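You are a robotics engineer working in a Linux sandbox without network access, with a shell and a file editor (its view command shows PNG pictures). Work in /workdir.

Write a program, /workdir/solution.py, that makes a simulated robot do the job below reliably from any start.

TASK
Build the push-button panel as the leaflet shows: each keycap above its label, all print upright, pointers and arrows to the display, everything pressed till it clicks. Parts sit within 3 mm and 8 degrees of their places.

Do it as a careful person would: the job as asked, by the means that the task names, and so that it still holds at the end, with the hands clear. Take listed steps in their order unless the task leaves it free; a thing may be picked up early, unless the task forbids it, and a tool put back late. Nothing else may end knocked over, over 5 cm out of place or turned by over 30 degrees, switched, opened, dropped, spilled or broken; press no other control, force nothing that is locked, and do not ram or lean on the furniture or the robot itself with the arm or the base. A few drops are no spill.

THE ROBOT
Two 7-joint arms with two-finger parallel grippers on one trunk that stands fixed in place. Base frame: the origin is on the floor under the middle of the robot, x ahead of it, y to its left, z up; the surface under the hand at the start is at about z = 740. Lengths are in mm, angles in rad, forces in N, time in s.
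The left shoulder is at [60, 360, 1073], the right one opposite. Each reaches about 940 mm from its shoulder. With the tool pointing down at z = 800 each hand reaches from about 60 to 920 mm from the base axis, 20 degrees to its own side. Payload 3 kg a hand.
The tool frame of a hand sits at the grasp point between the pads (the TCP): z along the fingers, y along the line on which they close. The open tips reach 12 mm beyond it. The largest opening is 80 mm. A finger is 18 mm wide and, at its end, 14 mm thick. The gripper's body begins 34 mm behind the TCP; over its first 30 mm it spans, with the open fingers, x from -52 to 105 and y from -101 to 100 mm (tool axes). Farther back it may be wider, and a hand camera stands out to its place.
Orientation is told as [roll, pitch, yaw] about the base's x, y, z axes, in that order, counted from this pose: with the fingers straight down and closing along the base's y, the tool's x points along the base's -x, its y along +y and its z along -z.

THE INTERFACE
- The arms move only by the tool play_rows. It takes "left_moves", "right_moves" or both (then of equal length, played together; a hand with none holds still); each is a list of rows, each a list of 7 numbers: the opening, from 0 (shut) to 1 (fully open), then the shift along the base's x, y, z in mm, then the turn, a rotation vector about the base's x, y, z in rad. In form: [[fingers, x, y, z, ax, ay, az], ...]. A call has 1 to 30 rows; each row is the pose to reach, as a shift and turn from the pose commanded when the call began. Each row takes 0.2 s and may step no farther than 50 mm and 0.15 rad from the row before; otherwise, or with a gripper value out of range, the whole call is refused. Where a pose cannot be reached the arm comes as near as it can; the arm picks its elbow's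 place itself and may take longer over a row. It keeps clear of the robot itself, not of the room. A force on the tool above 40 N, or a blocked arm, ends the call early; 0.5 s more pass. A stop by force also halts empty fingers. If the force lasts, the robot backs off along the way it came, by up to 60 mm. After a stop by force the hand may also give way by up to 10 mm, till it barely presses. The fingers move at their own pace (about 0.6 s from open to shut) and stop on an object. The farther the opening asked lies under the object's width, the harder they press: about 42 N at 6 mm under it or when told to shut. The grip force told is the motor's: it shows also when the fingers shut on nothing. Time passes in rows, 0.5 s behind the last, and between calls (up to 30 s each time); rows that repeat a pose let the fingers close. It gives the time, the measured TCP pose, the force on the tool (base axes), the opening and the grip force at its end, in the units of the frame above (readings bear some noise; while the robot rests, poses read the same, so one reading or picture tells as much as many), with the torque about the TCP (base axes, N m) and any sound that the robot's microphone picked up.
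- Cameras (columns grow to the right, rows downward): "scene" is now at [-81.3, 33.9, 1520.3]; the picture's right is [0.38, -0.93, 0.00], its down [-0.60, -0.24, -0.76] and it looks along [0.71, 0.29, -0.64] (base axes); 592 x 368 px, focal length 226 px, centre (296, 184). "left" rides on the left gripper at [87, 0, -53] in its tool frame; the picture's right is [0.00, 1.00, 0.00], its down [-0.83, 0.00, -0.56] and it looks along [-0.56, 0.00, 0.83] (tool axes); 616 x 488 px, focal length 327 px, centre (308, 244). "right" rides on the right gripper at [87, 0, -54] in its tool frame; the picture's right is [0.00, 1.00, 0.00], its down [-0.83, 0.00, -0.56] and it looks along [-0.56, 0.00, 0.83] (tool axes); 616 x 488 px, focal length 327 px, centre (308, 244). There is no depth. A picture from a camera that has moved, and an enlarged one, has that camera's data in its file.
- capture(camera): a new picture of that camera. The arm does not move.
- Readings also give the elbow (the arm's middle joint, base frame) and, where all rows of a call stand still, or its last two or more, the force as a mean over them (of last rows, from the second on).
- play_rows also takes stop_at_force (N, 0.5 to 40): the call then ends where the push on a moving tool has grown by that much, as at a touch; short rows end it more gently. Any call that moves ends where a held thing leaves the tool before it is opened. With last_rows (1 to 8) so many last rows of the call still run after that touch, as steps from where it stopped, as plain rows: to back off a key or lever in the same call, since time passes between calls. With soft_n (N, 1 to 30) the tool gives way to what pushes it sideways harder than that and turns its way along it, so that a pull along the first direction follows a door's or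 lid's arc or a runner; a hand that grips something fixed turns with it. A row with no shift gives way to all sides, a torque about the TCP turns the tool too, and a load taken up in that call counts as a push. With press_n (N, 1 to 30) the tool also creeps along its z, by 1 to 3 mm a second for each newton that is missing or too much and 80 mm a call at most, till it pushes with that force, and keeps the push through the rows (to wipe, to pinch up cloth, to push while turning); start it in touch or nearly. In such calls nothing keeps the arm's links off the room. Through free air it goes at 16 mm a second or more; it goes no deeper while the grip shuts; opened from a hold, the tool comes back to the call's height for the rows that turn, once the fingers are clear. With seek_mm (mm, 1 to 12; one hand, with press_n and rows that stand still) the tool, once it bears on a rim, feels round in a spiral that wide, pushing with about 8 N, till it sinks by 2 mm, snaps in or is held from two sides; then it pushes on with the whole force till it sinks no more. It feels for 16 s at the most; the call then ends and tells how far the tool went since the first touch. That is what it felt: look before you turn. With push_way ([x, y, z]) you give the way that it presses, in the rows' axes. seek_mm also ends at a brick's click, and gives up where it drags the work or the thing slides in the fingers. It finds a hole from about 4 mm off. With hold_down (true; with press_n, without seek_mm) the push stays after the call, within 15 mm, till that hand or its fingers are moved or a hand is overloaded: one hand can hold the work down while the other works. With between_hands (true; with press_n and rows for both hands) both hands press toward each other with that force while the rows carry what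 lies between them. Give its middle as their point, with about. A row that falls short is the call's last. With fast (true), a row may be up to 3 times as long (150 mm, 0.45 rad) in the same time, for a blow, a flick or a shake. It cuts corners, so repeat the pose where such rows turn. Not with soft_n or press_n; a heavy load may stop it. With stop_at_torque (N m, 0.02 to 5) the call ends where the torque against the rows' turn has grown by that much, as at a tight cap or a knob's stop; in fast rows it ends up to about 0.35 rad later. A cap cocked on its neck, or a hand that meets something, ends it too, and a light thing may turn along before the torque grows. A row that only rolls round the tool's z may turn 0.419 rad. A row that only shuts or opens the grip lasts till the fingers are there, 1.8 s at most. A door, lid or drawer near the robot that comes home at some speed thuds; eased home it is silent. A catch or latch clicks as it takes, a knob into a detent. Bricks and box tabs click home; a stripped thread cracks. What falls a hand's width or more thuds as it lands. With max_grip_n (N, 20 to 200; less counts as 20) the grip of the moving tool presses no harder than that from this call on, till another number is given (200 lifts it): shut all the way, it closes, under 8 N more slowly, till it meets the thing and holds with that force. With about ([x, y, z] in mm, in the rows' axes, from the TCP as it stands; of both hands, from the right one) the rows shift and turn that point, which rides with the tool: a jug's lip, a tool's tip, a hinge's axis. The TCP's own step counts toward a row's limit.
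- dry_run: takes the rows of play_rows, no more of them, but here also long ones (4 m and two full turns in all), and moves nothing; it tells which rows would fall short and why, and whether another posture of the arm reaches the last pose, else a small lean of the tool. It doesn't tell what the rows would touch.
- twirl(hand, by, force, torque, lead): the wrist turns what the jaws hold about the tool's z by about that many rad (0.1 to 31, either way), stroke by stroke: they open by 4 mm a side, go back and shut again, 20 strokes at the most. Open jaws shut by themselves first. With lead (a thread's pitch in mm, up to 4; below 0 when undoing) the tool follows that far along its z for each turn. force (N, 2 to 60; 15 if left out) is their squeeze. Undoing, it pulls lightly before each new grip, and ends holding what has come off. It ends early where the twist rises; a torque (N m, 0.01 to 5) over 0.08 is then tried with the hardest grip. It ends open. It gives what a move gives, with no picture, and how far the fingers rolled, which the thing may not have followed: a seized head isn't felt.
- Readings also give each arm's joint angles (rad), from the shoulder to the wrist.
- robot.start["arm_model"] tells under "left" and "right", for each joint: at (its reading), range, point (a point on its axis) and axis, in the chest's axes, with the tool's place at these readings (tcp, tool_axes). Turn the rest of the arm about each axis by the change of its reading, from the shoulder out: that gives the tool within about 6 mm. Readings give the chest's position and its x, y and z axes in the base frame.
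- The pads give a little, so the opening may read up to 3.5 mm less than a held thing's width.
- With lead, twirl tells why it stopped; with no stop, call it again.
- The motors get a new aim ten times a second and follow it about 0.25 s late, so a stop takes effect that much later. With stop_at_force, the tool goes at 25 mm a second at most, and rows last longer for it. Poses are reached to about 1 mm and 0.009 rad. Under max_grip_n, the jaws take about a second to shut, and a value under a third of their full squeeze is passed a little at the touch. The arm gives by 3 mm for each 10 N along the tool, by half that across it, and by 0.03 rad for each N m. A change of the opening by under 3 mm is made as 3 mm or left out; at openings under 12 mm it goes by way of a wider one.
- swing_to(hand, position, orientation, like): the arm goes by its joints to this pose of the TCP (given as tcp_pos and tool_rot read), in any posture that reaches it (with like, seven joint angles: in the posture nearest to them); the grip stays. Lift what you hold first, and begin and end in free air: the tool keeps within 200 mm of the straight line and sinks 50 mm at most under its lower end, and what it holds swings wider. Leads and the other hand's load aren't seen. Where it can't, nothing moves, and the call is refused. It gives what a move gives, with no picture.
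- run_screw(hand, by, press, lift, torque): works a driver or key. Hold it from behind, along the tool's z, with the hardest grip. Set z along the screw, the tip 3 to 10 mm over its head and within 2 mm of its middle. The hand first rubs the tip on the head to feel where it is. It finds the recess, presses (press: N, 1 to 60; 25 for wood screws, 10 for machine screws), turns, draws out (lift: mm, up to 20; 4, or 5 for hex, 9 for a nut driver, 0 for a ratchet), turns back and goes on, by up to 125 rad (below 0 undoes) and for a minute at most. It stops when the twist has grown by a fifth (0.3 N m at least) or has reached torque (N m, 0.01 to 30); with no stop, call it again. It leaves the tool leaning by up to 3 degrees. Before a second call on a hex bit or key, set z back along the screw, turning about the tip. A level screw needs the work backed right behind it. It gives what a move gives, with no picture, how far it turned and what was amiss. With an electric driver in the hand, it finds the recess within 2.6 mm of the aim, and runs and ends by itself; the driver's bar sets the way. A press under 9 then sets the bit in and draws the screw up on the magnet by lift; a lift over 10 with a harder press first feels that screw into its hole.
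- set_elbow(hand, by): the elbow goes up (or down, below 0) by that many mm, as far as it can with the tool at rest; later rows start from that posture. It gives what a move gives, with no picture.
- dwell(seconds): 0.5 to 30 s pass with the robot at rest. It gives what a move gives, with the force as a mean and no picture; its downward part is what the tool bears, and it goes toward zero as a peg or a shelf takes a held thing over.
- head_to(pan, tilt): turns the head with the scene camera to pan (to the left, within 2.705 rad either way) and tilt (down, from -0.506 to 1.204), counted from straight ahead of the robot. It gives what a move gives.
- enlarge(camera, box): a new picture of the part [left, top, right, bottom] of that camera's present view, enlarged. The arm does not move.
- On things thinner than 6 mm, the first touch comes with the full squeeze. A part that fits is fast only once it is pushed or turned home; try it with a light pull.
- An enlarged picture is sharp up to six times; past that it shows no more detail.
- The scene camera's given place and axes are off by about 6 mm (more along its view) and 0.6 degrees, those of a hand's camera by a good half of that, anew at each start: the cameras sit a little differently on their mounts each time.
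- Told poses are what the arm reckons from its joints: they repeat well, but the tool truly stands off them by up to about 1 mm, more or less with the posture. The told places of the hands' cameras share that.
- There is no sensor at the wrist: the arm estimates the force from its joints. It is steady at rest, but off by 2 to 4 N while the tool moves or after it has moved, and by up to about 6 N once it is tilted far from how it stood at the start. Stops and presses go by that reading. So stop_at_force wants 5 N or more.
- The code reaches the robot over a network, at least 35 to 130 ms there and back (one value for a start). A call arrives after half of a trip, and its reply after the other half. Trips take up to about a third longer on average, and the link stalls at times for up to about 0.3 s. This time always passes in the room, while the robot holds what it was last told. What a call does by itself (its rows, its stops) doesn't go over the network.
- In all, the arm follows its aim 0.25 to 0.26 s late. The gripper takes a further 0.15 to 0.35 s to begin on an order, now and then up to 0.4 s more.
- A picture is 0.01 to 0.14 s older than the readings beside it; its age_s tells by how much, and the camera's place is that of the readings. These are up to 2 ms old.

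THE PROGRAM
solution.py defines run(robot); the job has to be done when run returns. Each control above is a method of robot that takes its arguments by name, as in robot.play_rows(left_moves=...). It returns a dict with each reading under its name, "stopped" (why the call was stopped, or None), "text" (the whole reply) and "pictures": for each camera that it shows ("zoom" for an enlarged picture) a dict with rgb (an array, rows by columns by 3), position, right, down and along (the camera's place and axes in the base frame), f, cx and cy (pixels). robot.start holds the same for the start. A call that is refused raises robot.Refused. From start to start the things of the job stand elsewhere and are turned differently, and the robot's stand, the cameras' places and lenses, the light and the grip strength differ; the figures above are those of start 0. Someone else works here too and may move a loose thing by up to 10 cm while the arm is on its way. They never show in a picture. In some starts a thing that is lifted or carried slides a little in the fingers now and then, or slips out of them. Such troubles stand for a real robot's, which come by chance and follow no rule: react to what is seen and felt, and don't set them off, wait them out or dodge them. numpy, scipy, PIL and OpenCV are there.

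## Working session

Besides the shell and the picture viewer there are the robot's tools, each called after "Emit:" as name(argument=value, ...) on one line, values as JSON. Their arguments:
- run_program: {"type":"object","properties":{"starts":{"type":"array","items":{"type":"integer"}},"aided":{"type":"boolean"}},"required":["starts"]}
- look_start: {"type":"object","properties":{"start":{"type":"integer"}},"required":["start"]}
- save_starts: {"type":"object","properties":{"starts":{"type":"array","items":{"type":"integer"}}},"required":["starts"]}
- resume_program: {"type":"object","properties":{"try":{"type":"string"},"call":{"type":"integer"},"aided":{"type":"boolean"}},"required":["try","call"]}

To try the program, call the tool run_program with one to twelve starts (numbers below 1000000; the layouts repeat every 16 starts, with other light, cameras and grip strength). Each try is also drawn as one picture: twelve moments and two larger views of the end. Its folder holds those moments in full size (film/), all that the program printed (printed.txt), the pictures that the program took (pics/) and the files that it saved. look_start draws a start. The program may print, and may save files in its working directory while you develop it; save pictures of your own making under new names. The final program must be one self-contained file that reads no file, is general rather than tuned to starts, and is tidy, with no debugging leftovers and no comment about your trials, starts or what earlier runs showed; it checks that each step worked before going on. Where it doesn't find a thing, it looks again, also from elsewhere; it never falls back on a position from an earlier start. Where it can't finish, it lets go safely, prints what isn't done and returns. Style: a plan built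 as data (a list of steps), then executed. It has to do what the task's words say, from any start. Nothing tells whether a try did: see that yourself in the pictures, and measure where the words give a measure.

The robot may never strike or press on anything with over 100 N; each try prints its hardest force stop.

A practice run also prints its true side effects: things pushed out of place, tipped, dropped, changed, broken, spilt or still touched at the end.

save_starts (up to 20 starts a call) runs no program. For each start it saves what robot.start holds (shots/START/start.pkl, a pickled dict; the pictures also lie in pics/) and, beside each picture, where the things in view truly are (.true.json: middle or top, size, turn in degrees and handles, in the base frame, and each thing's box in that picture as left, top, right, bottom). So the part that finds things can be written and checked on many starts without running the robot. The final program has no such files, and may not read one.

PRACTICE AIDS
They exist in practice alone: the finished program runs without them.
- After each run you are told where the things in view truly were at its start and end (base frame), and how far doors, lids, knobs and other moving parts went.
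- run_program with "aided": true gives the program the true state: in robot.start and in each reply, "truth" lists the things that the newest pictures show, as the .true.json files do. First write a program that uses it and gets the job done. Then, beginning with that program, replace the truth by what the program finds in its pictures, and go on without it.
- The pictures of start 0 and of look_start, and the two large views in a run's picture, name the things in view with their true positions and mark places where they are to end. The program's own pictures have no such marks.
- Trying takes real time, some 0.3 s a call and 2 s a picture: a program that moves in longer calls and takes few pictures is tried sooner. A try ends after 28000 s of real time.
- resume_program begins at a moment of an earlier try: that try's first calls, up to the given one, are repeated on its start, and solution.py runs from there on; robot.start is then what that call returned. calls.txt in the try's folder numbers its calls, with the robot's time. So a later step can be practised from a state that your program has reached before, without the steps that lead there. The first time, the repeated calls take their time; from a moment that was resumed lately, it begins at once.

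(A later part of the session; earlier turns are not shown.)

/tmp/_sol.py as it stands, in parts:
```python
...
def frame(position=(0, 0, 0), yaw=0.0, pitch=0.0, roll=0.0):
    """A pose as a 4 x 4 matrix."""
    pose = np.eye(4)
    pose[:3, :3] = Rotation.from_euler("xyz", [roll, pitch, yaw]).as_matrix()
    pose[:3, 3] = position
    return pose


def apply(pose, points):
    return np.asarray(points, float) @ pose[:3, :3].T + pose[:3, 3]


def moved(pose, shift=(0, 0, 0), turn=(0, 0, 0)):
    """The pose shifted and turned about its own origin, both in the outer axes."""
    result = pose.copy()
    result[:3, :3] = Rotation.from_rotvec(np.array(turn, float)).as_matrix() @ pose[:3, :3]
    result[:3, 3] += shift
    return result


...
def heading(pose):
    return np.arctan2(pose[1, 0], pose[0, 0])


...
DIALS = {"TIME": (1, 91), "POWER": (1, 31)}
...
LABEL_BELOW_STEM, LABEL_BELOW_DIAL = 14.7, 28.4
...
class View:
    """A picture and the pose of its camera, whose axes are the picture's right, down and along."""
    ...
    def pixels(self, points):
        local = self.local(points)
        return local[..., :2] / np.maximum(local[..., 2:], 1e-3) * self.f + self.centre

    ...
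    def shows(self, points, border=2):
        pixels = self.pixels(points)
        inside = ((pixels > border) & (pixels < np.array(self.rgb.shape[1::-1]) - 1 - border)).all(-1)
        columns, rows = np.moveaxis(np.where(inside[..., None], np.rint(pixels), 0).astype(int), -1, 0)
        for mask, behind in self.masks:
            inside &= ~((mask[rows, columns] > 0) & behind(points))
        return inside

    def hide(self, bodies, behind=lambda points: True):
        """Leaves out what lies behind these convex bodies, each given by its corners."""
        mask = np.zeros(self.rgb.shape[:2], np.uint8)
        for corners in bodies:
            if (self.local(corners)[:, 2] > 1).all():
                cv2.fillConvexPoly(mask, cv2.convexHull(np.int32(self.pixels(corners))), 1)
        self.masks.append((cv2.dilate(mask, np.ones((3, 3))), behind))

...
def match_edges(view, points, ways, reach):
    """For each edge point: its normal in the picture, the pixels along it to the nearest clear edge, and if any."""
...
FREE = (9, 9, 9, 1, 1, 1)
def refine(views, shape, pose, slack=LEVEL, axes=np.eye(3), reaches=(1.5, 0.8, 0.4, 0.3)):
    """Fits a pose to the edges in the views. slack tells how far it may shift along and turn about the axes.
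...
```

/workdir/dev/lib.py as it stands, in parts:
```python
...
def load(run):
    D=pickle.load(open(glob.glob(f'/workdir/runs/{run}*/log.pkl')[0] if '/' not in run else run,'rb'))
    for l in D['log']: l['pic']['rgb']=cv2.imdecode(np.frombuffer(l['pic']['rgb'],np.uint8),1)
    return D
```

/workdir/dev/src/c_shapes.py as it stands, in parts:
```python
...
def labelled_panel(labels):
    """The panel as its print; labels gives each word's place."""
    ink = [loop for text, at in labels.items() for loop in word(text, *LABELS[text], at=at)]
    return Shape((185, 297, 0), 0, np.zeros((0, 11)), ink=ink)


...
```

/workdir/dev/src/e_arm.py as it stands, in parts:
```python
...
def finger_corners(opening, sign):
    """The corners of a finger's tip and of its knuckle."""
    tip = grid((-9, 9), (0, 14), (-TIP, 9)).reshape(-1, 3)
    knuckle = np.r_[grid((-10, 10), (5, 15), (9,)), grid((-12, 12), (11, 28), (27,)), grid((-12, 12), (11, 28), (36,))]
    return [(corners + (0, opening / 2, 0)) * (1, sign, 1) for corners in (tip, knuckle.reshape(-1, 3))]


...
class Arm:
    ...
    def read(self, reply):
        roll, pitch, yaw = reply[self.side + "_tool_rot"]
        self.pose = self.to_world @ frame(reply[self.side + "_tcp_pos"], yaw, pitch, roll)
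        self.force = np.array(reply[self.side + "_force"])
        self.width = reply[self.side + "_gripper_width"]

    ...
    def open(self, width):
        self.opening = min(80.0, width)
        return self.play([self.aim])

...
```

```bash
cd /workdir; cat dev/src/g_bench.py dev/src/h_job.py dev/hook.py dev/e7.py dev/lib.py dev/build.py
```

```text
# ---------------------------------------------------------------- the bench and the ways to move on it

CLUTTER_HEIGHT = 25.0   # taken for whatever lies on the table and is not a part


def filled(low, high, step):
    """Points that fill a box."""
    return grid(*(np.linspace(a, b, 2 + int((b - a) / step)) for a, b in zip(low, high))).reshape(-1, 3)


def finger_points(opening):
    """Points on the undersides of both fingers."""
    finger = np.r_[filled((-9, 0, -TIP), (9, 14, -TIP), 4), filled((-9.5, 0, 0), (9.5, 14, 9), 10),
                   filled((-11, 21, 18), (11, 21, 18), 5), filled((-12, 28, 27), (12, 28, 27), 5)]
    finger = np.unique(finger, axis=0) + (0, opening / 2, 0)
    return np.r_[finger, finger * (1, -1, 1)]


def body_points(arm):
    """Points on the gripper's body, its camera and the wrist."""
    shell = [trace(oblong(*half), z, 10)[0] for half, z in
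             [((14, 92), 34), ((20, 103), 46), ((32, 103), 100), ((48, 95, 48), 120), ((50, 50, 50), 200)]]
    sensor = filled((29, -18, 43), (53, 18, 88), 12)
    camera = apply(arm.mount, filled((-16, -16, -32), (16, 16, 3), 16))
    return np.concatenate([*shell, sensor, camera])


class Bench:
    """What is known of the work place: the panel, the leaflets, the parts and what else lies on the table."""

    def __init__(self, panel):
        self.panel, self.parts, self.leaflets = panel, [], {}
        self.plane = apply(panel, grid(MAP_X, MAP_Y, [5 - PLATE_HEIGHT])[:, :, 0])
        self.clutter = np.zeros(self.plane.shape[:2], np.uint8)
        self.clutter_gap = np.full(self.clutter.shape, 1e3)
        self.table = panel[2, 3] - PLATE_HEIGHT

    def fixed_bodies(self):
        """The panel and the leaflets, as the corners of convex bodies."""
        slabs = [apply(self.panel, grid((-a - 3, a + 3), (-b - 3, b + 3), (-PLATE_HEIGHT, top + 1)).reshape(-1, 3))
                 for _, _, a, b, top in SLABS + [(0, 0, 62, 104, 8)]]
        depth, height = LEAFLET_LENGTH * np.sin(LEAFLET_LEAN), LEAFLET_LENGTH * np.cos(LEAFLET_LEAN)
        wedge = [(x, sign * (LEAFLET_WIDTH / 2 + 8), z) for x, z in [(-4, 0), (depth - 4, height), (depth + 40, 0)]
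                 for sign in (1, -1)]
        return slabs + [apply(leaflet, wedge) for leaflet in self.leaflets.values()]

    def note_clutter(self, seen, rough):
        self.clutter[seen] = rough[seen]
        self.clutter_gap = cv2.distanceTransform(1 - self.clutter, cv2.DIST_L2, 3) * CELL

    def boxes(self, without):
        """What stands on the table, as rows of x, y, yaw, half x, half y, corner radius and top."""
        rows = [(*apply(self.panel, (x, y, 0))[:2], heading(self.panel), a, b, 0, self.panel[2, 3] + top)
                for x, y, a, b, top in SLABS + FITTINGS]
        for part in self.parts:
            if part is not without:
                rows.append((*part.middle[:2], heading(part.pose), *part.shape.size[:2] / 2, part.shape.corner,
                             part.corners()[:, 2].max()))
        return np.array(rows)

    def clearance(self, points, boxes):
        """The least room that the points have sideways; a millimetre or two over a thing counts as room too."""
        def room(side, over):
            return np.maximum(side, 5 * over - 2).min(initial=99)

        gaps = [room(-99, points[:, 2] - self.table)]
        for leaflet in self.leaflets.values():
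            x, y, z = apply(inv(leaflet), points).T
            front = z * np.sin(LEAFLET_LEAN) - x * np.cos(LEAFLET_LEAN)
            gaps.append(np.maximum(front - 3, np.abs(y) - LEAFLET_WIDTH / 2 - 9).min())
        low = points[points[:, 2] < boxes[:, 6].max() + 5]
        if len(low):
            cells = np.rint((apply(inv(self.panel), low)[:, :2] - (MAP_X[0], MAP_Y[0])) / CELL).astype(int)
            cells = np.clip(cells, 0, np.array(self.clutter.shape) - 1)
            gaps.append(room(self.clutter_gap[tuple(cells.T)], low[:, 2] - self.table - CLUTTER_HEIGHT))
            span = norm(boxes[:, 3:5], axis=1)[:, None] + 30
            boxes = boxes[((boxes[:, :2] > low[:, :2].min(0) - span) & (boxes[:, :2] < low[:, :2].max(0) + span)).all(1)]
            local = ((low[:, None, :2] - boxes[:, :2]) @ (1, 1j)) * np.exp(-1j * boxes[:, 2])
            out = np.abs([local.real, local.imag]) - (boxes[:, 3:5] - boxes[:, 5:6]).T[:, None]
            side = np.hypot(*np.maximum(out, 0)) + np.minimum(out.max(0), 0) - boxes[:, 5]
            gaps.append(room(side, low[:, None, 2] - boxes[:, 6]))
        return min(gaps)

    def route(self, arm, goal, load=None):
        """Poses that take the hand up, over and down to the goal, clear of everything; None if there are none."""
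        points = np.r_[finger_points(max(arm.width, arm.opening)), body_points(arm)]
        if load:
            points = np.r_[points, finger_points(arm.width), apply(inv(arm.pose), load.corners(1.0))]
        boxes = self.boxes(load)
        for level, back in sorted(itertools.product((32, 45, 60, 80, 120), (0, 50, 100, 170)), key=sum):
            tops = [moved(end, UP * max(0, self.table + level - apply(end, points)[:, 2].min())) for end in (arm.aim, goal)]
            drawn = [moved(top, (-np.clip(top[0, 3] - 420, 0, back), 0, 0)) for top in tops]
            corners = [tops[0], *drawn, tops[1]]
            checks = [pose for a, b in zip(corners, corners[1:]) for pose in arm.line(a, b, 15)]
            if all(arm.stretch(pose) < STRETCH + 3 for pose in checks) and all(
                    self.clearance(apply(pose, points) - 4 * UP, boxes) > min(6, 1 + 0.1 * self.detour(pose, tops))
                    for pose in checks):
                poses = []
                for a, b in zip([arm.aim] + corners, corners + [goal]):
                    if not np.allclose(a, b):
                        poses += poses[-1:] + arm.line(a, b)
                return poses or [goal]
        return None

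    @staticmethod
    def detour(pose, ends):
        """How far the hand has moved from the nearer of the ends."""
        return min(norm(shift) + 100 * norm(turn) for shift, turn in (between(end, pose) for end in ends))


@dataclass
class Transfer:
    """One way to take a part somewhere: grip is the hand's pose in the part's frame, goal the part's new pose."""
    arm: Arm
    grip: np.ndarray
    width: float
    play: float
    cost: float
    goal: np.ndarray = None
    release: float = 0.0
    final: bool = False


def grips(part, square_only):
    """Ways to hold a standing part, as (hand's pose in its frame, width, cost)."""
    shape = part.shape
    turns = [(k * pi / 12, 0.0) for k in range(24)] if shape.round else [(k * pi / 2, 0.0) for k in range(4)]
    if not shape.round and not square_only:
        diagonal = np.arctan2(shape.size[0], shape.size[1])
        turns += [(sign * diagonal + half, 6.0) for sign in (1, -1) for half in (0, pi)]
    for yaw, cost in turns:
        width = 2 * ((shape.size[:2] / 2 - shape.corner) @ np.abs([np.sin(yaw), np.cos(yaw)]) + shape.corner)
        for pitch in (0, 0.15, -0.15, 0.3, -0.3, 0.45, -0.45, 0.6, 0.75):
            if width < 75 and not (square_only and abs(pitch) > 0.31):
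                height = 1.6 + TIP * np.cos(pitch) + 9 * abs(np.sin(pitch))
                yield frame((0, 0, height), yaw, pitch), width, cost + 10 * abs(pitch) + width / 25


def hand_fit(bench, arm, hand, width, plays, boxes):
    """The best (cost, extra opening) with which the hand can stand at a pose round a part; None if it cannot."""
    if not arm.reaches(hand) or not arm.reaches(moved(hand, 40 * UP)):
        return None
    body = bench.clearance(apply(hand, np.r_[body_points(arm), finger_points(width)]), boxes)
    options = []
    for play in plays if body > 1 else ():
        play = min(play, 80 - width)
        room = min(body, bench.clearance(apply(hand, finger_points(width + play)), boxes))
        if room > 1:
            options.append((8 / min(room, 6) + 12 / play + max(0, arm.stretch(hand) - STRETCH + 15) / 6, play))
    return min(options, default=None)


def pickups(bench, arms, part, square_only):
    """The ways to pick a part up where it lies, the best first."""
    boxes, found = bench.boxes(part), []
    for arm, (grip, width, cost) in itertools.product(arms, grips(part, square_only)):
        fit = hand_fit(bench, arm, part.pose @ grip, width, (12, 8, 5), boxes)
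        if fit:
            found.append(Transfer(arm, grip, width, fit[1], cost + fit[0]))
    return sorted(found, key=lambda transfer: transfer.cost)


def best_transfer(bench, part, options, goals, plays):
    """The cheapest of the pickups that can also leave the part at one of the goals."""
    boxes, best = bench.boxes(part), None
    for option in options:
        if best and option.cost + 2 > best.cost:
            break
        for goal in goals:
            fit = hand_fit(bench, option.arm, goal @ option.grip, option.width, plays, boxes)
            if fit:
                turn = abs(option.arm.twist(goal @ option.grip) - option.arm.twist(part.pose @ option.grip))
                cost = option.cost + fit[0] + 0.2 * turn
                if not best or cost < best.cost:
                    best = replace(option, cost=cost, goal=goal, release=fit[1])
    return best


def free_spots(bench, part):
    """Places on the table in front of the panel where the part can be laid down, the roomiest first."""
    boxes = bench.boxes(part)
    spots = [apply(bench.panel, (x, y, -PLATE_HEIGHT)) for x in range(-150, -290, -25) for y in range(-200, 260, 25)]
    ring = np.concatenate([trace(oblong(r, r, r), 2, 8)[0] for r in (10, 25, 40)])

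    def merit(spot):
        return min(bench.clearance(spot + ring, boxes), 15) - 0.03 * norm(spot[:2] - (520, 0))

    return sorted(spots, key=lambda spot: -merit(spot))[:6]


def plan_transfer(bench, arms, part, seats):
    """How to take the part to one of its seats, or else to a spot from where that can be done; or None."""
    direct = best_transfer(bench, part, pickups(bench, arms, part, True), seats, (6, 4))
    if direct and direct.cost < 17:
        return replace(direct, final=True)
    options = pickups(bench, arms, part, False)
    for spot in free_spots(bench, part) if options else ():
        goals = [frame(spot, k * pi / 4) for k in range(8)]
        while relay := best_transfer(bench, part, options, goals, (10,)):
            here, part.pose = part.pose, relay.goal
            onward = best_transfer(bench, part, pickups(bench, arms, part, True), seats, (6, 4))
            part.pose = here
            if onward:
                better = not direct or max(onward.cost, relay.cost) < direct.cost - 3
                return relay if better else replace(direct, final=True)
            goals = [goal for goal in goals if goal is not relay.goal]
    return direct and replace(direct, final=True)


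# ---------------------------------------------------------------- the job

class Mishap(Exception):
    """Something did not go as meant; the step is tried again from what can be seen."""


@dataclass(frozen=True)
class Step:
    """Fit the named part at a place of the panel. Its underside passes the height mouth and ends at depth."""
    part: str
    place: tuple
    mouth: float
    depth: float
    clicks: bool = True
    turns: int = 1


def make_plan(stems):
    """The leaflet's steps in their order; stems tells which key stem bears which label."""
    return [
        Step("display", HEADER, 5, 0),
        Step("bezel", HEADER, 11.5, 0, turns=2),
        Step("blue ring", DIALS["TIME"], 17, 0, clicks=False),
        Step("orange ring", DIALS["POWER"], 17, 0, clicks=False),
        Step("knob", DIALS["TIME"], 17, 8.5),
        Step("knob", DIALS["POWER"], 17, 8.5),
        Step("spring", PEG, 5, 0, clicks=False, turns=24),
        Step("OPEN", PEG, 12.5, 0.4),
        *(Step(text, stems[text], 8, 3.2) for text in "1 2 3 4 5 6 7 8 9 STOP 0 START".split()),
    ]


# Views of the panel that fix a camera's mount: the hand's yaw toward the other arm, its pitch, the distance.
MOUNT_VIEWS = [(0, 0.1, 220), (1.55, 0, 150), (-1.2, 0, 150), (0, -0.3, 170), (0, 0, 150), (3, 0, 150), (3, 0.55, 160),
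               (1.55, 0.5, 160)]
LABEL_GROUPS = [(-27, 61), (24, -61), (-46, -61)]
SURVEY_SPOTS = [(-60, 90), (-60, 370), (-340, 370), (-340, 90)]


class Job:
    def __init__(self, robot):
        self.robot = robot
        self.arms = [Arm(robot, side) for side in ("left", "right")]
        self.bench = self.stems = self.labelled = None

    # ---- getting about

    def travel(self, arm, goal, load=None):
        for other in self.arms:
            if other is not arm:
                self.park(other)
        self.follow(arm, goal, load)

    def follow(self, arm, goal, load=None):
        poses = self.bench.route(arm, goal, load)
        if poses is None:
            raise Mishap("no clear way")
        reply = arm.play(poses)
        if not arm.arrived:
            raise Mishap(reply["stopped"] or "the arm fell short")

    def park(self, arm):
        home = frame((400, arm.hand * 480, self.bench.table + 240))
        if norm(arm.pose[:3, 3] - home[:3, 3]) > 20:
            self.follow(arm, home)

    # ---- getting to know the bench

    def locate_panel(self):
        """A first pose of the panel, from the pictures at the start or else from a look round with the head."""
        pictures = list(self.robot.start["pictures"].values())
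        for pan in (0.0, 0.4, -0.4, None):
            fits = [find_panel(View(picture, camera_pose(picture)), frame((680, 0, 760)), 240, 0.13, 0)
                    for picture in pictures]
            pose, share = max(fits, key=lambda fit: fit[1])
            if share > 0.55:
                return frame((*pose[:2, 3], 760), heading(pose))
            if pan is not None:
                self.robot.head_to(pan=pan, tilt=0.8)
                pictures = [self.robot.capture(camera="scene")["pictures"]["scene"]]
        raise Mishap("the panel was not found")

    def sight_labels(self, arm, guess, rough):
        """The panel's exact pose as this camera sees it now, or None."""
        panel, share = find_panel(arm.look(), guess, *((45, 0.045, 16) if rough else (16, 0, 8)))
        if share < 0.4:
            return None
        views = [arm.look(apply(panel, (*group, 0)), 42) for group in LABEL_GROUPS]
        if self.stems is None:
            keypad = arm.look(apply(panel, (-11, -61, 0)), 70)
            self.stems = read_labels(keypad, refine([keypad], BARE_PANEL, panel)[0])
            if self.stems is None:
                return None
            labels = {text: (x - LABEL_BELOW_STEM, y) for text, (x, y) in self.stems.items()}
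            labels.update({text: (x - LABEL_BELOW_DIAL, y) for text, (x, y) in DIALS.items()})
            self.labelled = labelled_panel(labels)
        panel, share = refine(views, self.labelled, panel, FREE, reaches=(1.5, 1, 0.6, 0.4, 0.3, 0.3))
        return panel if share > 0.55 else None

    def calibrate(self, arm):
        """Finds where the hand's camera truly sits; gives the panel's pose by this arm's readings."""
        told, first = arm.mount, self.bench.panel
        panel, sightings = first, []
        for yaw, pitch, distance in MOUNT_VIEWS:
            point = apply(panel, (-15, 15 * arm.hand - 10, 0))
            goal = arm.drawn_in(arm.viewpoint(point, distance, -arm.hand * yaw, pitch, 0.5))
            try:
                self.travel(arm, goal)
            except Mishap:
                continue
            seen = self.sight_labels(arm, panel, len(sightings) < 2)
            if seen is not None:
                sightings.append((arm.pose, inv(arm.pose @ arm.mount) @ seen))
                arm.mount, panel, error = fit_mount(sightings, told, first)
        if len(sightings) < 4 or error > 1.5:
            raise Mishap(f"the {arm.side} camera could not be set by the panel")
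        return panel

    def scan(self, arm):
        """Takes a picture from where the hand is and notes the parts and other things that it shows on the table."""
        bench, view = self.bench, arm.look()
        for place in LEAFLET_PLACES:
            near = bench.panel @ frame((*place, -PLATE_HEIGHT))
            ends = apply(near, grid([0, 30], [-LEAFLET_WIDTH / 2, LEAFLET_WIDTH / 2], [0]))
            if place not in bench.leaflets and view.shows(ends, 40).all(0).any() and norm(near[0, 3] - view.eye[0]) < 300:
                pose, share = find_leaflet(view, near)
                if share > 0.6:
                    bench.leaflets[place] = pose
        view.hide(bench.fixed_bodies())
        seen, rough = rough_patches(view, bench.plane)
        for outline in cv2.findContours(rough, cv2.RETR_EXTERNAL, cv2.CHAIN_APPROX_SIMPLE)[0]:
            cv2.fillPoly(rough, [outline], 1)
        tried = np.zeros_like(rough)
        tried[:, (MAP_Y < -500) | (MAP_Y > 570)] = 1
        while True:
            view.masks = []
            view.hide([part.corners(3.0) for part in bench.parts])
            rough = cv2.morphologyEx(rough & view.shows(bench.plane), cv2.MORPH_OPEN, np.ones((3, 3)))
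            outlines = cv2.findContours(rough & (1 - tried), cv2.RETR_EXTERNAL, cv2.CHAIN_APPROX_NONE)[0]
            outlines = [outline for outline in outlines if cv2.contourArea(outline) * CELL ** 2 > 25]
            if not outlines:
                break
            cells = outlines[0][:, 0]
            cells = cells[norm(cells - cells[0], axis=1) * CELL < 95]
            (column, row), radius = cv2.minEnclosingCircle(cells)
            near, radius = bench.plane[int(row), int(column)], radius * CELL
            close = arm.look(near, max(radius + 14, 30))
            close.hide([part.corners(1.0) for part in bench.parts])
            part = identify(close, near - 5 * UP, max(10, radius * 0.8))
            if part and all(norm(part.middle - other.middle) > 10 for other in bench.parts):
                bench.parts.append(part)
            else:
                cv2.circle(tried, (int(column), int(row)), int(radius / CELL) + 2, 1, -1)
        bench.note_clutter(seen, rough)

    def survey(self, arm):
        for x, y in SURVEY_SPOTS:
            eye = apply(self.bench.panel, (x, y * arm.hand, 280))
            self.travel(arm, arm.drawn_in(frame(eye - arm.mount[:3, 3])))
            self.scan(arm)

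    def prepare(self):
        self.bench = Bench(self.locate_panel())
        left, right = self.arms
        self.bench = Bench(self.calibrate(left))
        self.survey(left)
        right.set_world(self.bench.panel @ inv(self.calibrate(right)))
        self.survey(right)


import pickle, sys as _sys, time as _time
LOG = []
def note(*a):
    with open('notes.txt', 'a') as f: print(*a, file=f)
np.set_printoptions(precision=2, suppress=True, linewidth=200)
def extra(r):
    return ' | '.join(l for l in r['text'].split('\n') if not l.startswith(('left_','right_','chest','head','time','left joints','right joints')))
_View = View.__init__
def _init(self, picture, pose):
    _View(self, picture, pose); self.picture = picture
View.__init__ = _init
_look = Arm.look
def _look2(arm, *a):
    v = _look(arm, *a); fr = _sys._getframe(1)
    while fr.f_code.co_name.startswith('<'): fr = fr.f_back
    LOG.append(dict(tag=fr.f_code.co_name, pic={k: x for k, x in v.picture.items() if k != 'rgb'}, n=len(LOG), side=arm.side, pose=arm.pose.copy(), mount=arm.mount.copy(), width=arm.width, args=a, to_world=arm.to_world, step=STATE.get('step')))
    return v
Arm.look = _look2
STATE = {}
def _trace(name, show, owner=None):
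    f = getattr(owner, name) if owner else globals()[name]
    def g(*a, **k):
        try: r = f(*a, **k)
        except Exception as e:
            note('  !', name, repr(e)); raise
        t = show(r, *a, **k)
        if t is not None: note(name, *t)
        return r
    setattr(owner, name, g) if owner else globals().__setitem__(name, g)
_trace('fit_mount', lambda r, s, m, p: (len(s), r[0][:3, 3], r[1][:3, 3], round(heading(r[1]) * 1000, 1), round(r[2], 2)) if len(s) > 5 else None)
_trace('sight_labels', lambda r, *a: LOG[-1].update(seen=r) or (('none',) if r is None else None), Job)
_trace('follow', lambda *a, **k: None, Job)
def save(job, **k):
    b = job.bench
    pickle.dump(dict(log=LOG, panel=b.panel, stems=job.stems, leaflets=b.leaflets, clutter=b.clutter, parts=[(p.name, p.pose) for p in b.parts], mounts={a.side: a.mount for a in job.arms}, to_world=job.arms[1].to_world, start={k: v for k, v in job.robot.start.items()}, **k), open('log.pkl', 'wb'))
def run(robot):
    job = Job(robot); t = _time.process_time()
    try:
        job.prepare()
        names = sorted(p.name for p in job.bench.parts); want = sorted(s.part for s in make_plan(job.stems))
        print(len(names), 'missing', [n for n in set(want) if want.count(n) > names.count(n)], 'extra', [n for n in set(names) if want.count(n) < names.count(n)], round(_time.process_time() - t))
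    finally:
        save(job)
import sys,pickle,json,glob,time
sys.path.insert(0,'/workdir/dev')
import build
open('/tmp/_sol.py','w').write(build.source())
exec(compile(build.source(),'/tmp/_sol.py','exec'))
np.set_printoptions(precision=2,suppress=True,linewidth=200)
def sheet(ims,name='/workdir/pics/a.png',n=6):
    ims=list(ims)
    while len(ims)%n: ims.append(ims[0]*0)
    cv2.imwrite(name,np.vstack([np.hstack(ims[i:i+n]) for i in range(0,len(ims),n)])[:,:,::-1])
def draw(view,shape,pose,size=240,text='',zoom=1.25):
    X,_,_=shape.outline(apply(inv(pose),view.eye)); X=apply(pose,X); uv=view.pixels(X); c=(uv.max(0)+uv.min(0))/2; h=np.abs(uv-c).max()*zoom; k=size/2/h
    im=cv2.warpAffine(view.rgb,np.array([[k,0,size/2-k*c[0]],[0,k,size/2-k*c[1]]]),(size,size),flags=cv2.INTER_CUBIC); im=np.uint8(np.clip(np.clip(im/255,0,1)**.75*255,0,255))
    for p in ((uv-c)*k+size/2)[view.shows(X)]: cv2.circle(im,tuple(int(a*8) for a in p),6,(255,0,255),-1,cv2.LINE_AA,3)
    im=np.ascontiguousarray(im[::-1,::-1]); cv2.putText(im,text,(3,13),0,.45,(255,255,0),1); return im
def flat(view,pose,z,hx,hy,res):
    P=apply(pose,grid(np.arange(hx,-hx,-res)-res/2,np.arange(hy,-hy,-res)-res/2,[z])[:,:,0]); return np.uint8(np.clip(view.colours(view.pixels(P)),0,255))
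def load(run):
    D=pickle.load(open(glob.glob(f'/workdir/runs/{run}*/log.pkl')[0] if '/' not in run else run,'rb'))
    for l in D['log']: l['pic']['rgb']=cv2.imdecode(np.frombuffer(l['pic']['rgb'],np.uint8),1)
    return D
import glob,sys
def source(extra=''):
    s=''.join(open(f).read() for f in sorted(glob.glob('/workdir/dev/src/*.py')))
    return s.replace('#GLYPHS#\n',open('/workdir/dev/glyph_table.txt').read()).rstrip()+'\n'+extra
if __name__=='__main__':
    open('/workdir/solution.py','w').write(source(''.join('\n\n'+open(f).read() for f in sys.argv[1:])))
```

```bash
cd /workdir; ls runs runs/011_start1 runs/011_start1/pics | head -150; cat runs/011_start1/printed.txt | head -50; ls shots shots/1; ls pics | tail -5
```

```text
runs:
002_start1
003_start1
004_start0
004_start2
004_start3
004_start4
005_start0
006_start0
007_start0
008_start0
009_start0
010_start1
011_start1

runs/011_start1:
calls.txt
film
film.png
log.pkl
notes.txt
pics
printed.txt
solution.py

runs/011_start1/pics:
000_left.json
000_left.png
000_right.json
000_right.png
000_scene.json
000_scene.png
004_left.json
004_left.png
005_zoom.json
005_zoom.png
006_zoom.json
006_zoom.png
007_zoom.json
007_zoom.png
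008_zoom.json
008_zoom.png
011_left.json
011_left.png
012_zoom.json
012_zoom.png
013_zoom.json
013_zoom.png
014_zoom.json
014_zoom.png
017_left.json
017_left.png
018_zoom.json
018_zoom.png
019_zoom.json
019_zoom.png
020_zoom.json
020_zoom.png
022_left.json
022_left.png
023_zoom.json
023_zoom.png
024_zoom.json
024_zoom.png
025_zoom.json
025_zoom.png
028_left.json
028_left.png
029_zoom.json
029_zoom.png
030_zoom.json
030_zoom.png
031_zoom.json
031_zoom.png
035_left.json
035_left.png
036_zoom.json
036_zoom.png
037_zoom.json
037_zoom.png
038_zoom.json
038_zoom.png
040_left.json
040_left.png
041_zoom.json
041_zoom.png
042_zoom.json
042_zoom.png
043_zoom.json
043_zoom.png
046_left.json
046_left.png
047_zoom.json
047_zoom.png
048_zoom.json
048_zoom.png
049_zoom.json
049_zoom.png
051_left.json
051_left.png
052_zoom.json
052_zoom.png
053_zoom.json
053_zoom.png
054_zoom.json
054_zoom.png
056_zoom.json
056_zoom.png
057_zoom.json
057_zoom.png
058_zoom.json
058_zoom.png
059_zoom.json
059_zoom.png
060_zoom.json
060_zoom.png
063_left.json
063_left.png
064_zoom.json
064_zoom.png
065_zoom.json
065_zoom.png
066_zoom.json
066_zoom.png
068_left.json
068_left.png
069_zoom.json
069_zoom.png
070_zoom.json
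070_zoom.png
071_zoom.json
071_zoom.png
073_zoom.json
073_zoom.png
074_zoom.json
074_zoom.png
075_zoom.json
075_zoom.png
078_left.json
078_left.png
079_zoom.json
079_zoom.png
080_zoom.json
080_zoom.png
081_zoom.json
081_zoom.png
082_zoom.json
082_zoom.png
083_zoom.json
083_zoom.png
20 missing ['9'] extra ['6'] 38
shots:
0
1
10
11
12
13
14
15
2
3
4
5
6
7
8
9

shots/1:
pics
start.pkl
a.png
b.png
scenes0.png
scenes1.png
```

View /workdir/runs/011_start1/film.png

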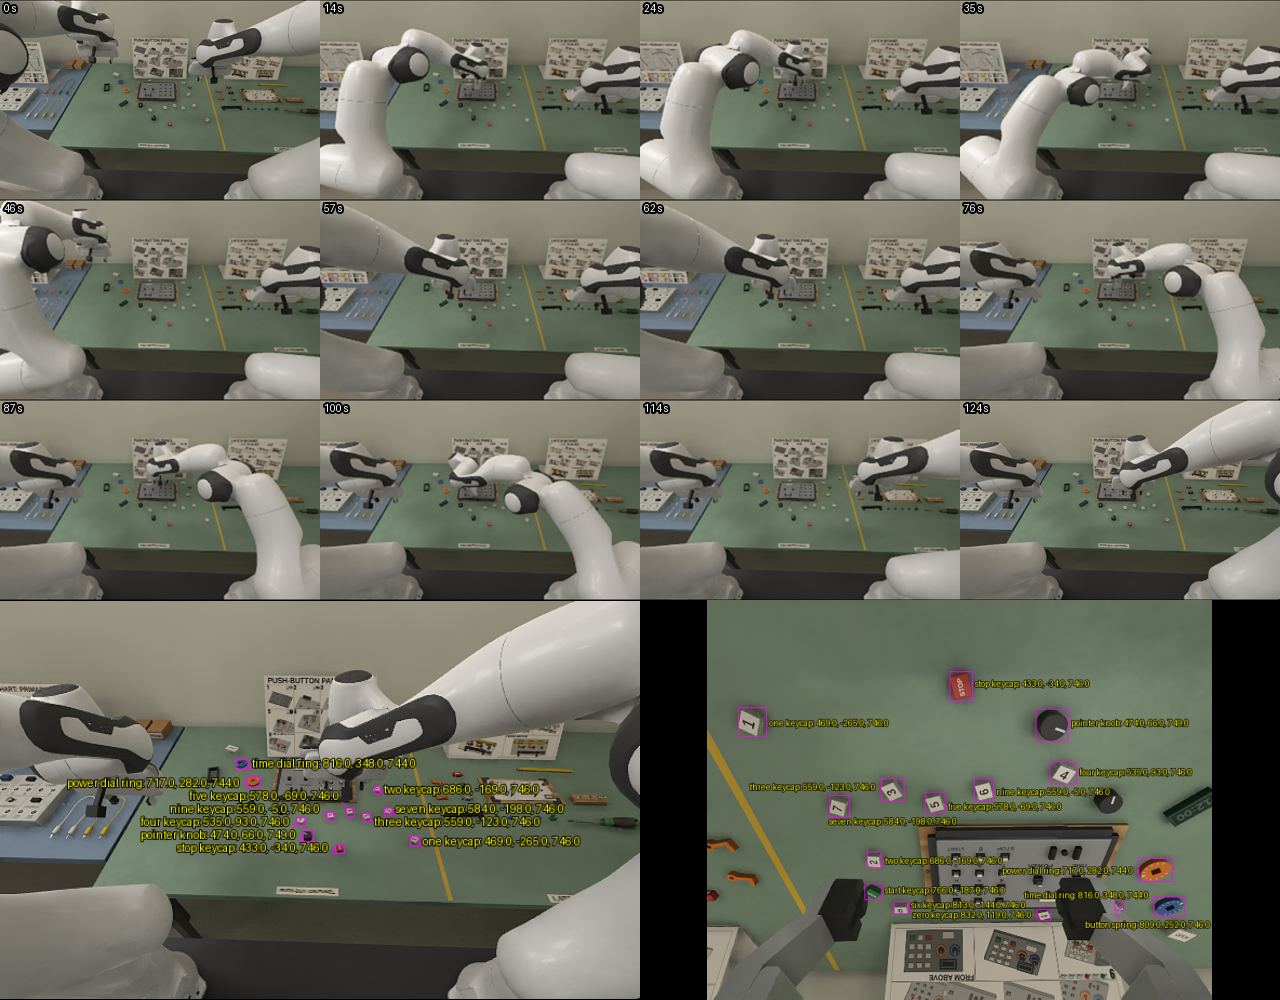

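```bash
cd /workdir; cat runs/011_start1/calls.txt | head -30; cat runs/011_start1/pics/005_zoom.json; cat dev/t7.py; cat dev/dims.py; python -c "
import json
d=json.load(open('shots/1/pics/000_scene.true.json'))
print(json.dumps(d)[:3000])"
```

```text
1 7.1 s play_rows
2 9.2 s play_rows
3 9.3 s capture
4 9.8 s enlarge
5 9.9 s enlarge
6 10.0 s enlarge
7 10.1 s enlarge
8 13.7 s play_rows
9 13.7 s capture
10 14.2 s enlarge
11 14.3 s enlarge
12 14.4 s enlarge
13 19.0 s play_rows
14 19.1 s capture
15 19.6 s enlarge
16 19.7 s enlarge
17 19.8 s enlarge
18 22.6 s play_rows
19 22.6 s capture
20 22.8 s enlarge
21 22.9 s enlarge
22 22.9 s enlarge
23 24.2 s play_rows
24 24.2 s capture
25 24.4 s enlarge
26 24.5 s enlarge
27 24.5 s enlarge
28 29.2 s play_rows
29 30.1 s play_rows
30 30.2 s capture
{"position": [608.9, 60.5, 962.2], "right": [-0.0033, 1.0, 0.0004], "down": [0.8781, 0.0026, 0.4784], "along": [0.4784, 0.0019, -0.8781], "f": 1234.1, "cx": -3.8, "cy": 410.3, "age_s": 0.101}from lib import *
def calviews(D,side):
    stems=D['stems']; places = {text: (x - LABEL_BELOW_STEM, y) for text, (x, y) in stems.items()}
    places.update({text: (x - LABEL_BELOW_DIAL, y) for text, (x, y) in DIALS.items()}); LP=labelled_panel(places)
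    C=[l for l in D['log'] if l['tag']=='cal' and l['side']==side]; m0=mount=C[0]['mount']; p0=panel=D['panels'][0]; S=[]; O=[]
    for l in C:
        v=View(l['pic'],l['pose']@mount); v.hide([apply(l['pose'],c) for sg in (1,-1) for c in finger_corners(80,sg)])
        p,sh=find_panel(v,panel,45 if not S else 16,.04 if not S else 0,16 if len(S)<3 else 4)
        p,s2=refine([v],LP,p,FREE,reaches=(1,1,.6,.4,.3,.3,.3)); S.append((l['pose'],inv(v.pose)@p)); mount,panel,e=fit_mount(S,m0,p0)
        X=apply(p,LP.marks); W=LP.mark_ways@p[:3,:3].T; s=v.shows(X); n,o,c=match_edges(v,X[s],W[s],.4)
        O.append(dict(l=l,X=LP.marks[s][c],n=n[c],uv=(v.pixels(X[s])+n*o[:,None])[c],T=S[-1][1],v=v))
    return O,mount,panel
def pr(T,X,o,df=0,k=0,dc=(0,0)):
    d=apply(T,X); q=d[:,:2]/d[:,2:]; return q*(1+k*(q**2).sum(1,keepdims=True))*o['v'].f*(1+df)+o['v'].centre+dc
if __name__=='__main__':
  D=load(sys.argv[1])
  for side in ('left','right'):
    O,mount,panel=calviews(D,side); n=len(O)
    for name,use in (('none',[0,0,0,0]),('f',[1,0,0,0]),('f,k',[1,1,0,0]),('f,k,c',[1,1,1,1])):
        def res(x):
            m=moved(mount,x[:3],x[3:6]/200); p=frame(panel[:3,3]+x[6:9],heading(panel)+x[9]/200); z=x[10:14]*use; d=x[14:].reshape(-1,6)
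            return np.concatenate([np.arcsinh(((pr(inv(moved(o['l']['pose'],e[:3],e[3:]/1000)@m)@p,o['X'],o,z[0]/100,z[1]/100,z[2:])-o['uv'])*o['n']).sum(1)/.3)*.3/.6 for o,e in zip(O,d)]+[(d/[.3,.3,.3,1,1,1]).ravel(),x[:14]*.05])
        r=least_squares(res,np.zeros(14+6*n)); d=r.x[14:].reshape(-1,6)
        print(side,name,round(r.cost,1),r.x[10:14],mount[:3,3]+r.x[:3],panel[:3,3]+r.x[6:9],round(heading(panel)*1000+r.x[9]*5,1),d.std(0))
    print(d)
from t1 import *
from scipy.optimize import minimize
P=pickle.load(open('dev/t1.pkl','rb'))
def cost(shape,groups,slack=LEVEL):
    c=0;n=0
    for g in groups:
        v=g[0]; g[1]=refine([v],shape,g[1],slack,reaches=(.5,))[0]; p=g[1]
        X,Wy,t=shape.outline(apply(inv(p),v.eye)); X=apply(p,X); Wy=Wy@p[:3,:3].T; s=v.shows(X); _,o,cl=match_edges(v,X[s],Wy[s],.6)
        d=o/v.scale(p[:3,3]); c+=(t[s]*np.where(cl,d*d/(d*d+.2**2),.8)).sum()/t[s].sum(); n+=1
    return c/n
def dimfit(name,build,x0,views,pose,steps=None):
    x=np.array(x0,float); s=build(x); groups=[[v,refine([v],s,p)[0]] for v,p in zip(views,pose)]; c0=cost(s,groups)
    steps=np.ones(len(x)) if steps is None else np.array(steps)
    for h in (.3,.2,.1,.1,.05):
        for i in range(len(x)):
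            ds=np.array([-2,-1,0,1,2])*h*steps[i]; cs=[cost(build(x+np.eye(len(x))[i]*d),groups) for d in ds]; a=np.polyfit(ds,cs,2)
            x[i]+=np.clip(-a[1]/2/a[0],ds[0],ds[-1]) if a[0]>0 else ds[np.argmin(cs)]
    s=build(x); print(name,x,round(c0,3),round(cost(s,groups),3),flush=True)
    return [draw(v,s,p,300) for v,p in groups[:3]]
def many(*tags): 
    vs=[(v,P[t]) for t in tags for v in VV(t)]; return [v for v,_ in vs],[p for _,p in vs]
if __name__=='__main__':
    ims=[]
    def cap(t,x): return Shape((2*x[0],2*x[1],x[2]),1,block(x[0],x[1],x[2],abs(x[3]),abs(x[4])),ink=word(t,*np.array(CAP_PRINTS[t])*x[7],at=x[5:7]))
    for tag,t in [('three','3'),('nine','9'),('six','6')]:
        r=dimfit(tag,lambda x:cap(t,x),[9.5,11.5,12,1.2,1.2,0,0,1],*many(tag),steps=[1,1,1,1,1,.5,.5,.05])
    ims+=r
    ims+=dimfit('display',lambda x:Shape((2*x[0],2*x[1],x[2]),1,block(x[0],x[1],x[2],abs(x[3]),abs(x[4])),ink=word('12:00',x[7],x[8],at=x[5:7])),[13,30,11,.6,.6,0,0,12.45,43.07],VV('display')+VV('display0'),[P['display']]*9)
    ims+=dimfit('bezel',lambda x:Shape((2*x[0],2*x[1],x[2]),1,block(x[0],x[1],x[2],abs(x[3]),0),hole=(x[4],x[5])),[20,37,13.5,3,13.5,30.5],VV('bezel')+VV('bezel0'),[P['bezel']]*9)
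    ims+=dimfit('knob',lambda x:Shape((30,30,x[1]),15,block(x[0],x[0],x[1],x[0],abs(x[2])),ink=[oblong(x[3],x[4],at=(x[5],0))]),[15,18,1.5,6,1.35,8],VV('knob')+VV('knob0'),[P['knob']]*9)
    ims+=dimfit('open',lambda x:Shape((2*x[0],2*x[1],x[2]),1,block(x[0],x[1],x[2],abs(x[3]),abs(x[4])),ink=word('OPEN',x[7],x[8],at=x[5:7])),[14,26,16.5,1.2,1.2,0,0,8.15,31.85],VV('open0')+VV('open1'),[P['open0']]*9)
    v=VV('ring')[0]; ims.append(cv2.resize(flat(v,P['ring'],7.5,25,25,.1),(300,300)))
    sheet(ims,n=5); cv2.imwrite('pics/b.png',np.hstack([flat(v,P['ring'],7.5,25,25,.1),cv2.resize(draw(VV('spring0')[0],SHAPES['spring'],P['spring'],500),(500,500)),draw(VV('spring')[0],SHAPES['spring'],P['spring'],500)])[:,:,::-1])
{"time_s": 0.0, "things": [{"name": "time dial ring", "centre": [816.0, 348.0, 744.0], "size": [46.0, 46.0, 8.0], "yaw": 43.0, "tilt": 0, "foot_top_z": [740.0, 748.0], "box": [218, 146, 229, 155]}, {"name": "power dial ring", "centre": [717.0, 282.0, 744.0], "size": [46.0, 46.0, 8.0], "yaw": -147.0, "tilt": 0, "foot_top_z": [740.0, 748.0], "box": [228, 162, 240, 172]}, {"name": "button spring", "centre": [809.0, 252.0, 746.0], "size": [13.0, 13.0, 12.0], "yaw": 64.0, "tilt": 0, "foot_top_z": [740.0, 752.0]}, {"name": "seven keycap", "centre": [584.0, -198.0, 746.0], "size": [23.0, 19.0, 12.0], "yaw": 158.0, "tilt": 0, "foot_top_z": [740.0, 752.0], "box": [355, 191, 362, 198]}, {"name": "start keycap", "centre": [766.0, -187.0, 746.0], "size": [23.0, 19.0, 12.0], "yaw": -136.0, "tilt": 0, "foot_top_z": [740.0, 752.0], "box": [347, 157, 355, 164]}, {"name": "two keycap", "centre": [686.0, -169.0, 746.0], "size": [23.0, 19.0, 12.0], "yaw": 175.0, "tilt": 0, "foot_top_z": [740.0, 752.0], "box": [346, 171, 351, 178]}, {"name": "four keycap", "centre": [535.0, 93.0, 746.0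], "size": [23.0, 19.0, 12.0], "yaw": 67.0, "tilt": 0, "foot_top_z": [740.0, 752.0], "box": [274, 200, 282, 207]}, {"name": "nine keycap", "centre": [559.0, -5.0, 746.0], "size": [23.0, 19.0, 12.0], "yaw": 16.0, "tilt": 0, "foot_top_z": [740.0, 752.0], "box": [302, 195, 309, 202]}, {"name": "zero keycap", "centre": [832.0, 119.0, 746.0], "size": [23.0, 19.0, 12.0], "yaw": -158.0, "tilt": 0, "foot_top_z": [740.0, 752.0]}, {"name": "stop keycap", "centre": [433.0, -34.0, 746.0], "size": [23.0, 19.0, 12.0], "yaw": -167.0, "tilt": 0, "foot_top_z": [740.0, 752.0], "box": [311, 225, 318, 233]}, {"name": "one keycap", "centre": [469.0, -265.0, 746.0], "size": [23.0, 19.0, 12.0], "yaw": 148.0, "tilt": 0, "foot_top_z": [740.0, 752.0], "box": [379, 217, 387, 226]}, {"name": "six keycap", "centre": [813.0, -144.0, 746.0], "size": [23.0, 19.0, 12.0], "yaw": 90.0, "tilt": 0, "foot_top_z": [740.0, 752.0]}, {"name": "three keycap", "centre": [559.0, -123.0, 746.0], "size": [23.0, 19.0, 12.0], "yaw": -155.0, "tilt": 0, "foot_top_z": [740.0, 752.0], "box": [335, 196, 343, 203]}, {"name": "eight keycap", "centre": [875.0, -281.0, 746.0], "size": [23.0, 19.0, 12.0], "yaw": 135.0, "tilt": 0, "foot_top_z": [740.0, 752.0]}, {"name": "five keycap", "centre": [578.0, -69.0, 746.0], "size": [23.0, 19.0, 12.0], "yaw": -165.0, "tilt": 0, "foot_top_z": [740.0, 752.0], "box": [320, 191, 327, 199]}, {"name": "pointer knob", "centre": [474.0, 66.0, 749.0], "size": [30.0, 30.0, 18.0], "yaw": -19.0, "tilt": 0, "foot_top_z": [740.0, 758.0], "box": [280, 212, 289, 222]}]}
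```

```bash
cd /workdir; python - <<'E'
s=open('dev/lib.py').read()
s=s[:s.index('def load(run)')]+'''class Lazy(dict):
    def __missing__(s,k):
        assert k=='rgb'; return cv2.imread(s['file'])[:,:,::-1]
def load(run):
    d=sorted(glob.glob(f'/workdir/runs/{run}*'))[0]
    D=pickle.load(open(d+'/log.pkl','rb')); D['dir']=d
    files=[f for f in sorted(glob.glob(d+'/pics/*.png'),key=lambda f:int(f.split('/')[-1].split('_')[0])) if not f.split('/')[-1].startswith('000_') and 'scene' not in f]
    if len(files)!=len(D['log']): print('pictures',len(files),'log',len(D['log']))
    for l,f in zip(D['log'],files): l['pic']=Lazy(l['pic'],file=f)
    return D
def lview(l,mount=None):
    v=View(l['pic'],l['pose']@(l['mount'] if mount is None else mount))
    v.hide([apply(l['pose'],c) for sg in (1,-1) for c in finger_corners(l['width']-1,sg)],lambda p,t=inv(l['pose']):apply(t,p)[...,0]>-10)
    return v
def truth(start):
    T={}
    for f in glob.glob(f'/workdir/shots/{start%16}/pics/*.true.json'):
        for t in json.load(open(f))['things']: T[(t['name'],*t['centre'])]=t
    return list(T.values())
'''
open('dev/lib.py','w').write(s)
E
cat > dev/t9.py <<'E'
from lib import *
def calviews(D,side):
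    stems=D['stems']; places = {text: (x - LABEL_BELOW_STEM, y) for text, (x, y) in stems.items()}
    places.update({text: (x - LABEL_BELOW_DIAL, y) for text, (x, y) in DIALS.items()}); LP=labelled_panel(places)
    C=[l for l in D['log'] if l['tag']=='sight_labels' and l['side']==side]; G=[]
    for l in C:
        if not l['args']: G.append([])
        G[-1].append(l)
    O=[]
    for gi,g in enumerate(G):
        p=g[-1].get('seen')
        if p is None: continue
        for l in g[1:4]:
            v=lview(l); q,sh=refine([v],LP,p,FREE,reaches=(.5,.3))
            X=apply(q,LP.marks); W=LP.mark_ways@q[:3,:3].T; s=v.shows(X)
            if s.sum()<10: continue
            n,o,c=match_edges(v,X[s],W[s],.4); k=D['start']['pictures'][side]['f']/v.f
            O.append(dict(g=gi,l=l,X=LP.marks[s][c],n=n[c],q=((v.pixels(X[s])+n*o[:,None])[c]-v.centre)/v.f))
    panel=D['panel'] if side=='left' else inv(D['to_world'])@D['panel']
    return O,D['mounts'][side],panel
def pr(T,X,df=0,k=0,dc=(0,0)):
    d=apply(T,X); q=d[:,:2]/d[:,2:]; return q*(1+k*(q**2).sum(1,keepdims=True))*(1+df)+np.array(dc)/327
if __name__=='__main__':
  D=load(sys.argv[1])
  for side in ('left','right'):
    O,mount,panel=calviews(D,side); n=max(o['g'] for o in O)+1
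    for name,use in (('none',[0,0,0,0]),('f',[1,0,0,0]),('f,k',[1,1,0,0]),('f,k,c',[1,1,1,1])):
        def res(x):
            m=moved(mount,x[:3],x[3:6]/200); p=frame(panel[:3,3]+x[6:9],heading(panel)+x[9]/200); z=x[10:14]*use; d=x[14:].reshape(-1,6)
            return np.concatenate([np.arcsinh(((pr(inv(moved(o['l']['pose'],d[o['g'],:3],d[o['g'],3:]/1000)@m)@p,o['X'],z[0]/100,z[1]/100,z[2:])-o['q'])*o['n']).sum(1)*327/.15)*.15/.4 for o in O]+[(d/[.3,.3,.3,1,1,1]).ravel(),x[:14]*.05])
        r=least_squares(res,np.zeros(14+6*n)); d=r.x[14:].reshape(-1,6)
        print(side,name,round(r.cost,1),r.x[10:14],mount[:3,3]+r.x[:3],panel[:3,3]+r.x[6:9],round(heading(panel)*1000+r.x[9]*5,1),d.std(0))
    print(d)
E
cd dev; time python t9.py 011
```

```text
left none 610.4 [ 0. -0.  0. -0.] [-84.07  -0.21  53.24] [714.64  55.16 761.61] 6.0 [0.3  0.36 0.44 1.13 1.05 2.07]
left f 610.4 [ 0. -0. -0.  0.] [-84.07  -0.21  53.24] [714.64  55.16 761.61] 6.0 [0.3  0.36 0.44 1.13 1.05 2.07]
left f,k 587.7 [ 0.24  0.51  0.   -0.  ] [-84.33  -0.38  53.81] [714.64  55.15 761.65] 7.8 [0.29 0.34 0.44 1.12 1.21 2.02]
left f,k,c 578.8 [-0.26  0.49 -0.64 -1.1 ] [-83.94  -0.61  52.8 ] [714.67  55.17 761.39] 8.3 [0.29 0.34 0.42 1.4  1.25 2.03]
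[[ 0.    0.   -0.   -0.    0.    0.  ]
 [-0.13  0.44  0.09 -1.05 -0.29  3.29]
 [ 0.58 -0.1   0.3   0.32 -0.19 -4.25]
 [ 0.09 -0.06  0.63  1.09 -0.78 -0.13]
 [ 0.01  0.26 -0.4  -1.34 -0.43  1.16]
 [ 0.16 -0.34 -0.24  1.05 -3.67 -0.15]
 [-0.28 -0.62 -0.74 -0.45 -2.41  1.15]
 [-0.43  0.41  0.37 -3.48 -0.1  -1.13]]
right none 474.0 [-0.  0. -0. -0.] [-92.3   -0.48  59.2 ] [714.72  55.73 760.14] 2.2 [0.17 0.24 0.24 1.02 0.71 1.52]
right f 472.7 [ 0.16  0.   -0.   -0.  ] [-92.46  -0.49  59.35] [714.72  55.73 760.11] 2.3 [0.16 0.24 0.24 0.96 0.75 1.53]
right f,k 451.5 [ 0.22  0.4  -0.   -0.  ] [-92.58  -0.3   59.69] [714.79  55.71 760.2 ] -0.1 [0.17 0.25 0.24 0.73 0.77 1.56]
right f,k,c 445.0 [ 0.15  0.43  0.61 -0.25] [-92.55  -0.01  59.55] [714.81  55.68 760.19] -1.2 [0.17 0.26 0.25 0.71 0.74 1.45]
[[ 0.03  0.01  0.03 -0.8   0.01  0.6 ]
 [-0.12  0.44 -0.18 -0.4   0.52 -1.3 ]
 [ 0.04  0.1   0.04  0.61 -0.2   0.81]
 [ 0.23 -0.11 -0.27  0.23  1.22 -1.91]
 [-0.35 -0.36  0.54 -0.11 -1.38  2.19]
 [ 0.2  -0.37 -0.27 -0.73  0.13 -1.8 ]
 [ 0.03  0.13  0.01 -0.29 -0.73  1.54]
 [-0.05  0.15  0.09  1.49  0.27 -0.07]]
real	0m16.105s
user	0m30.264s
sys	0m0.196s
```

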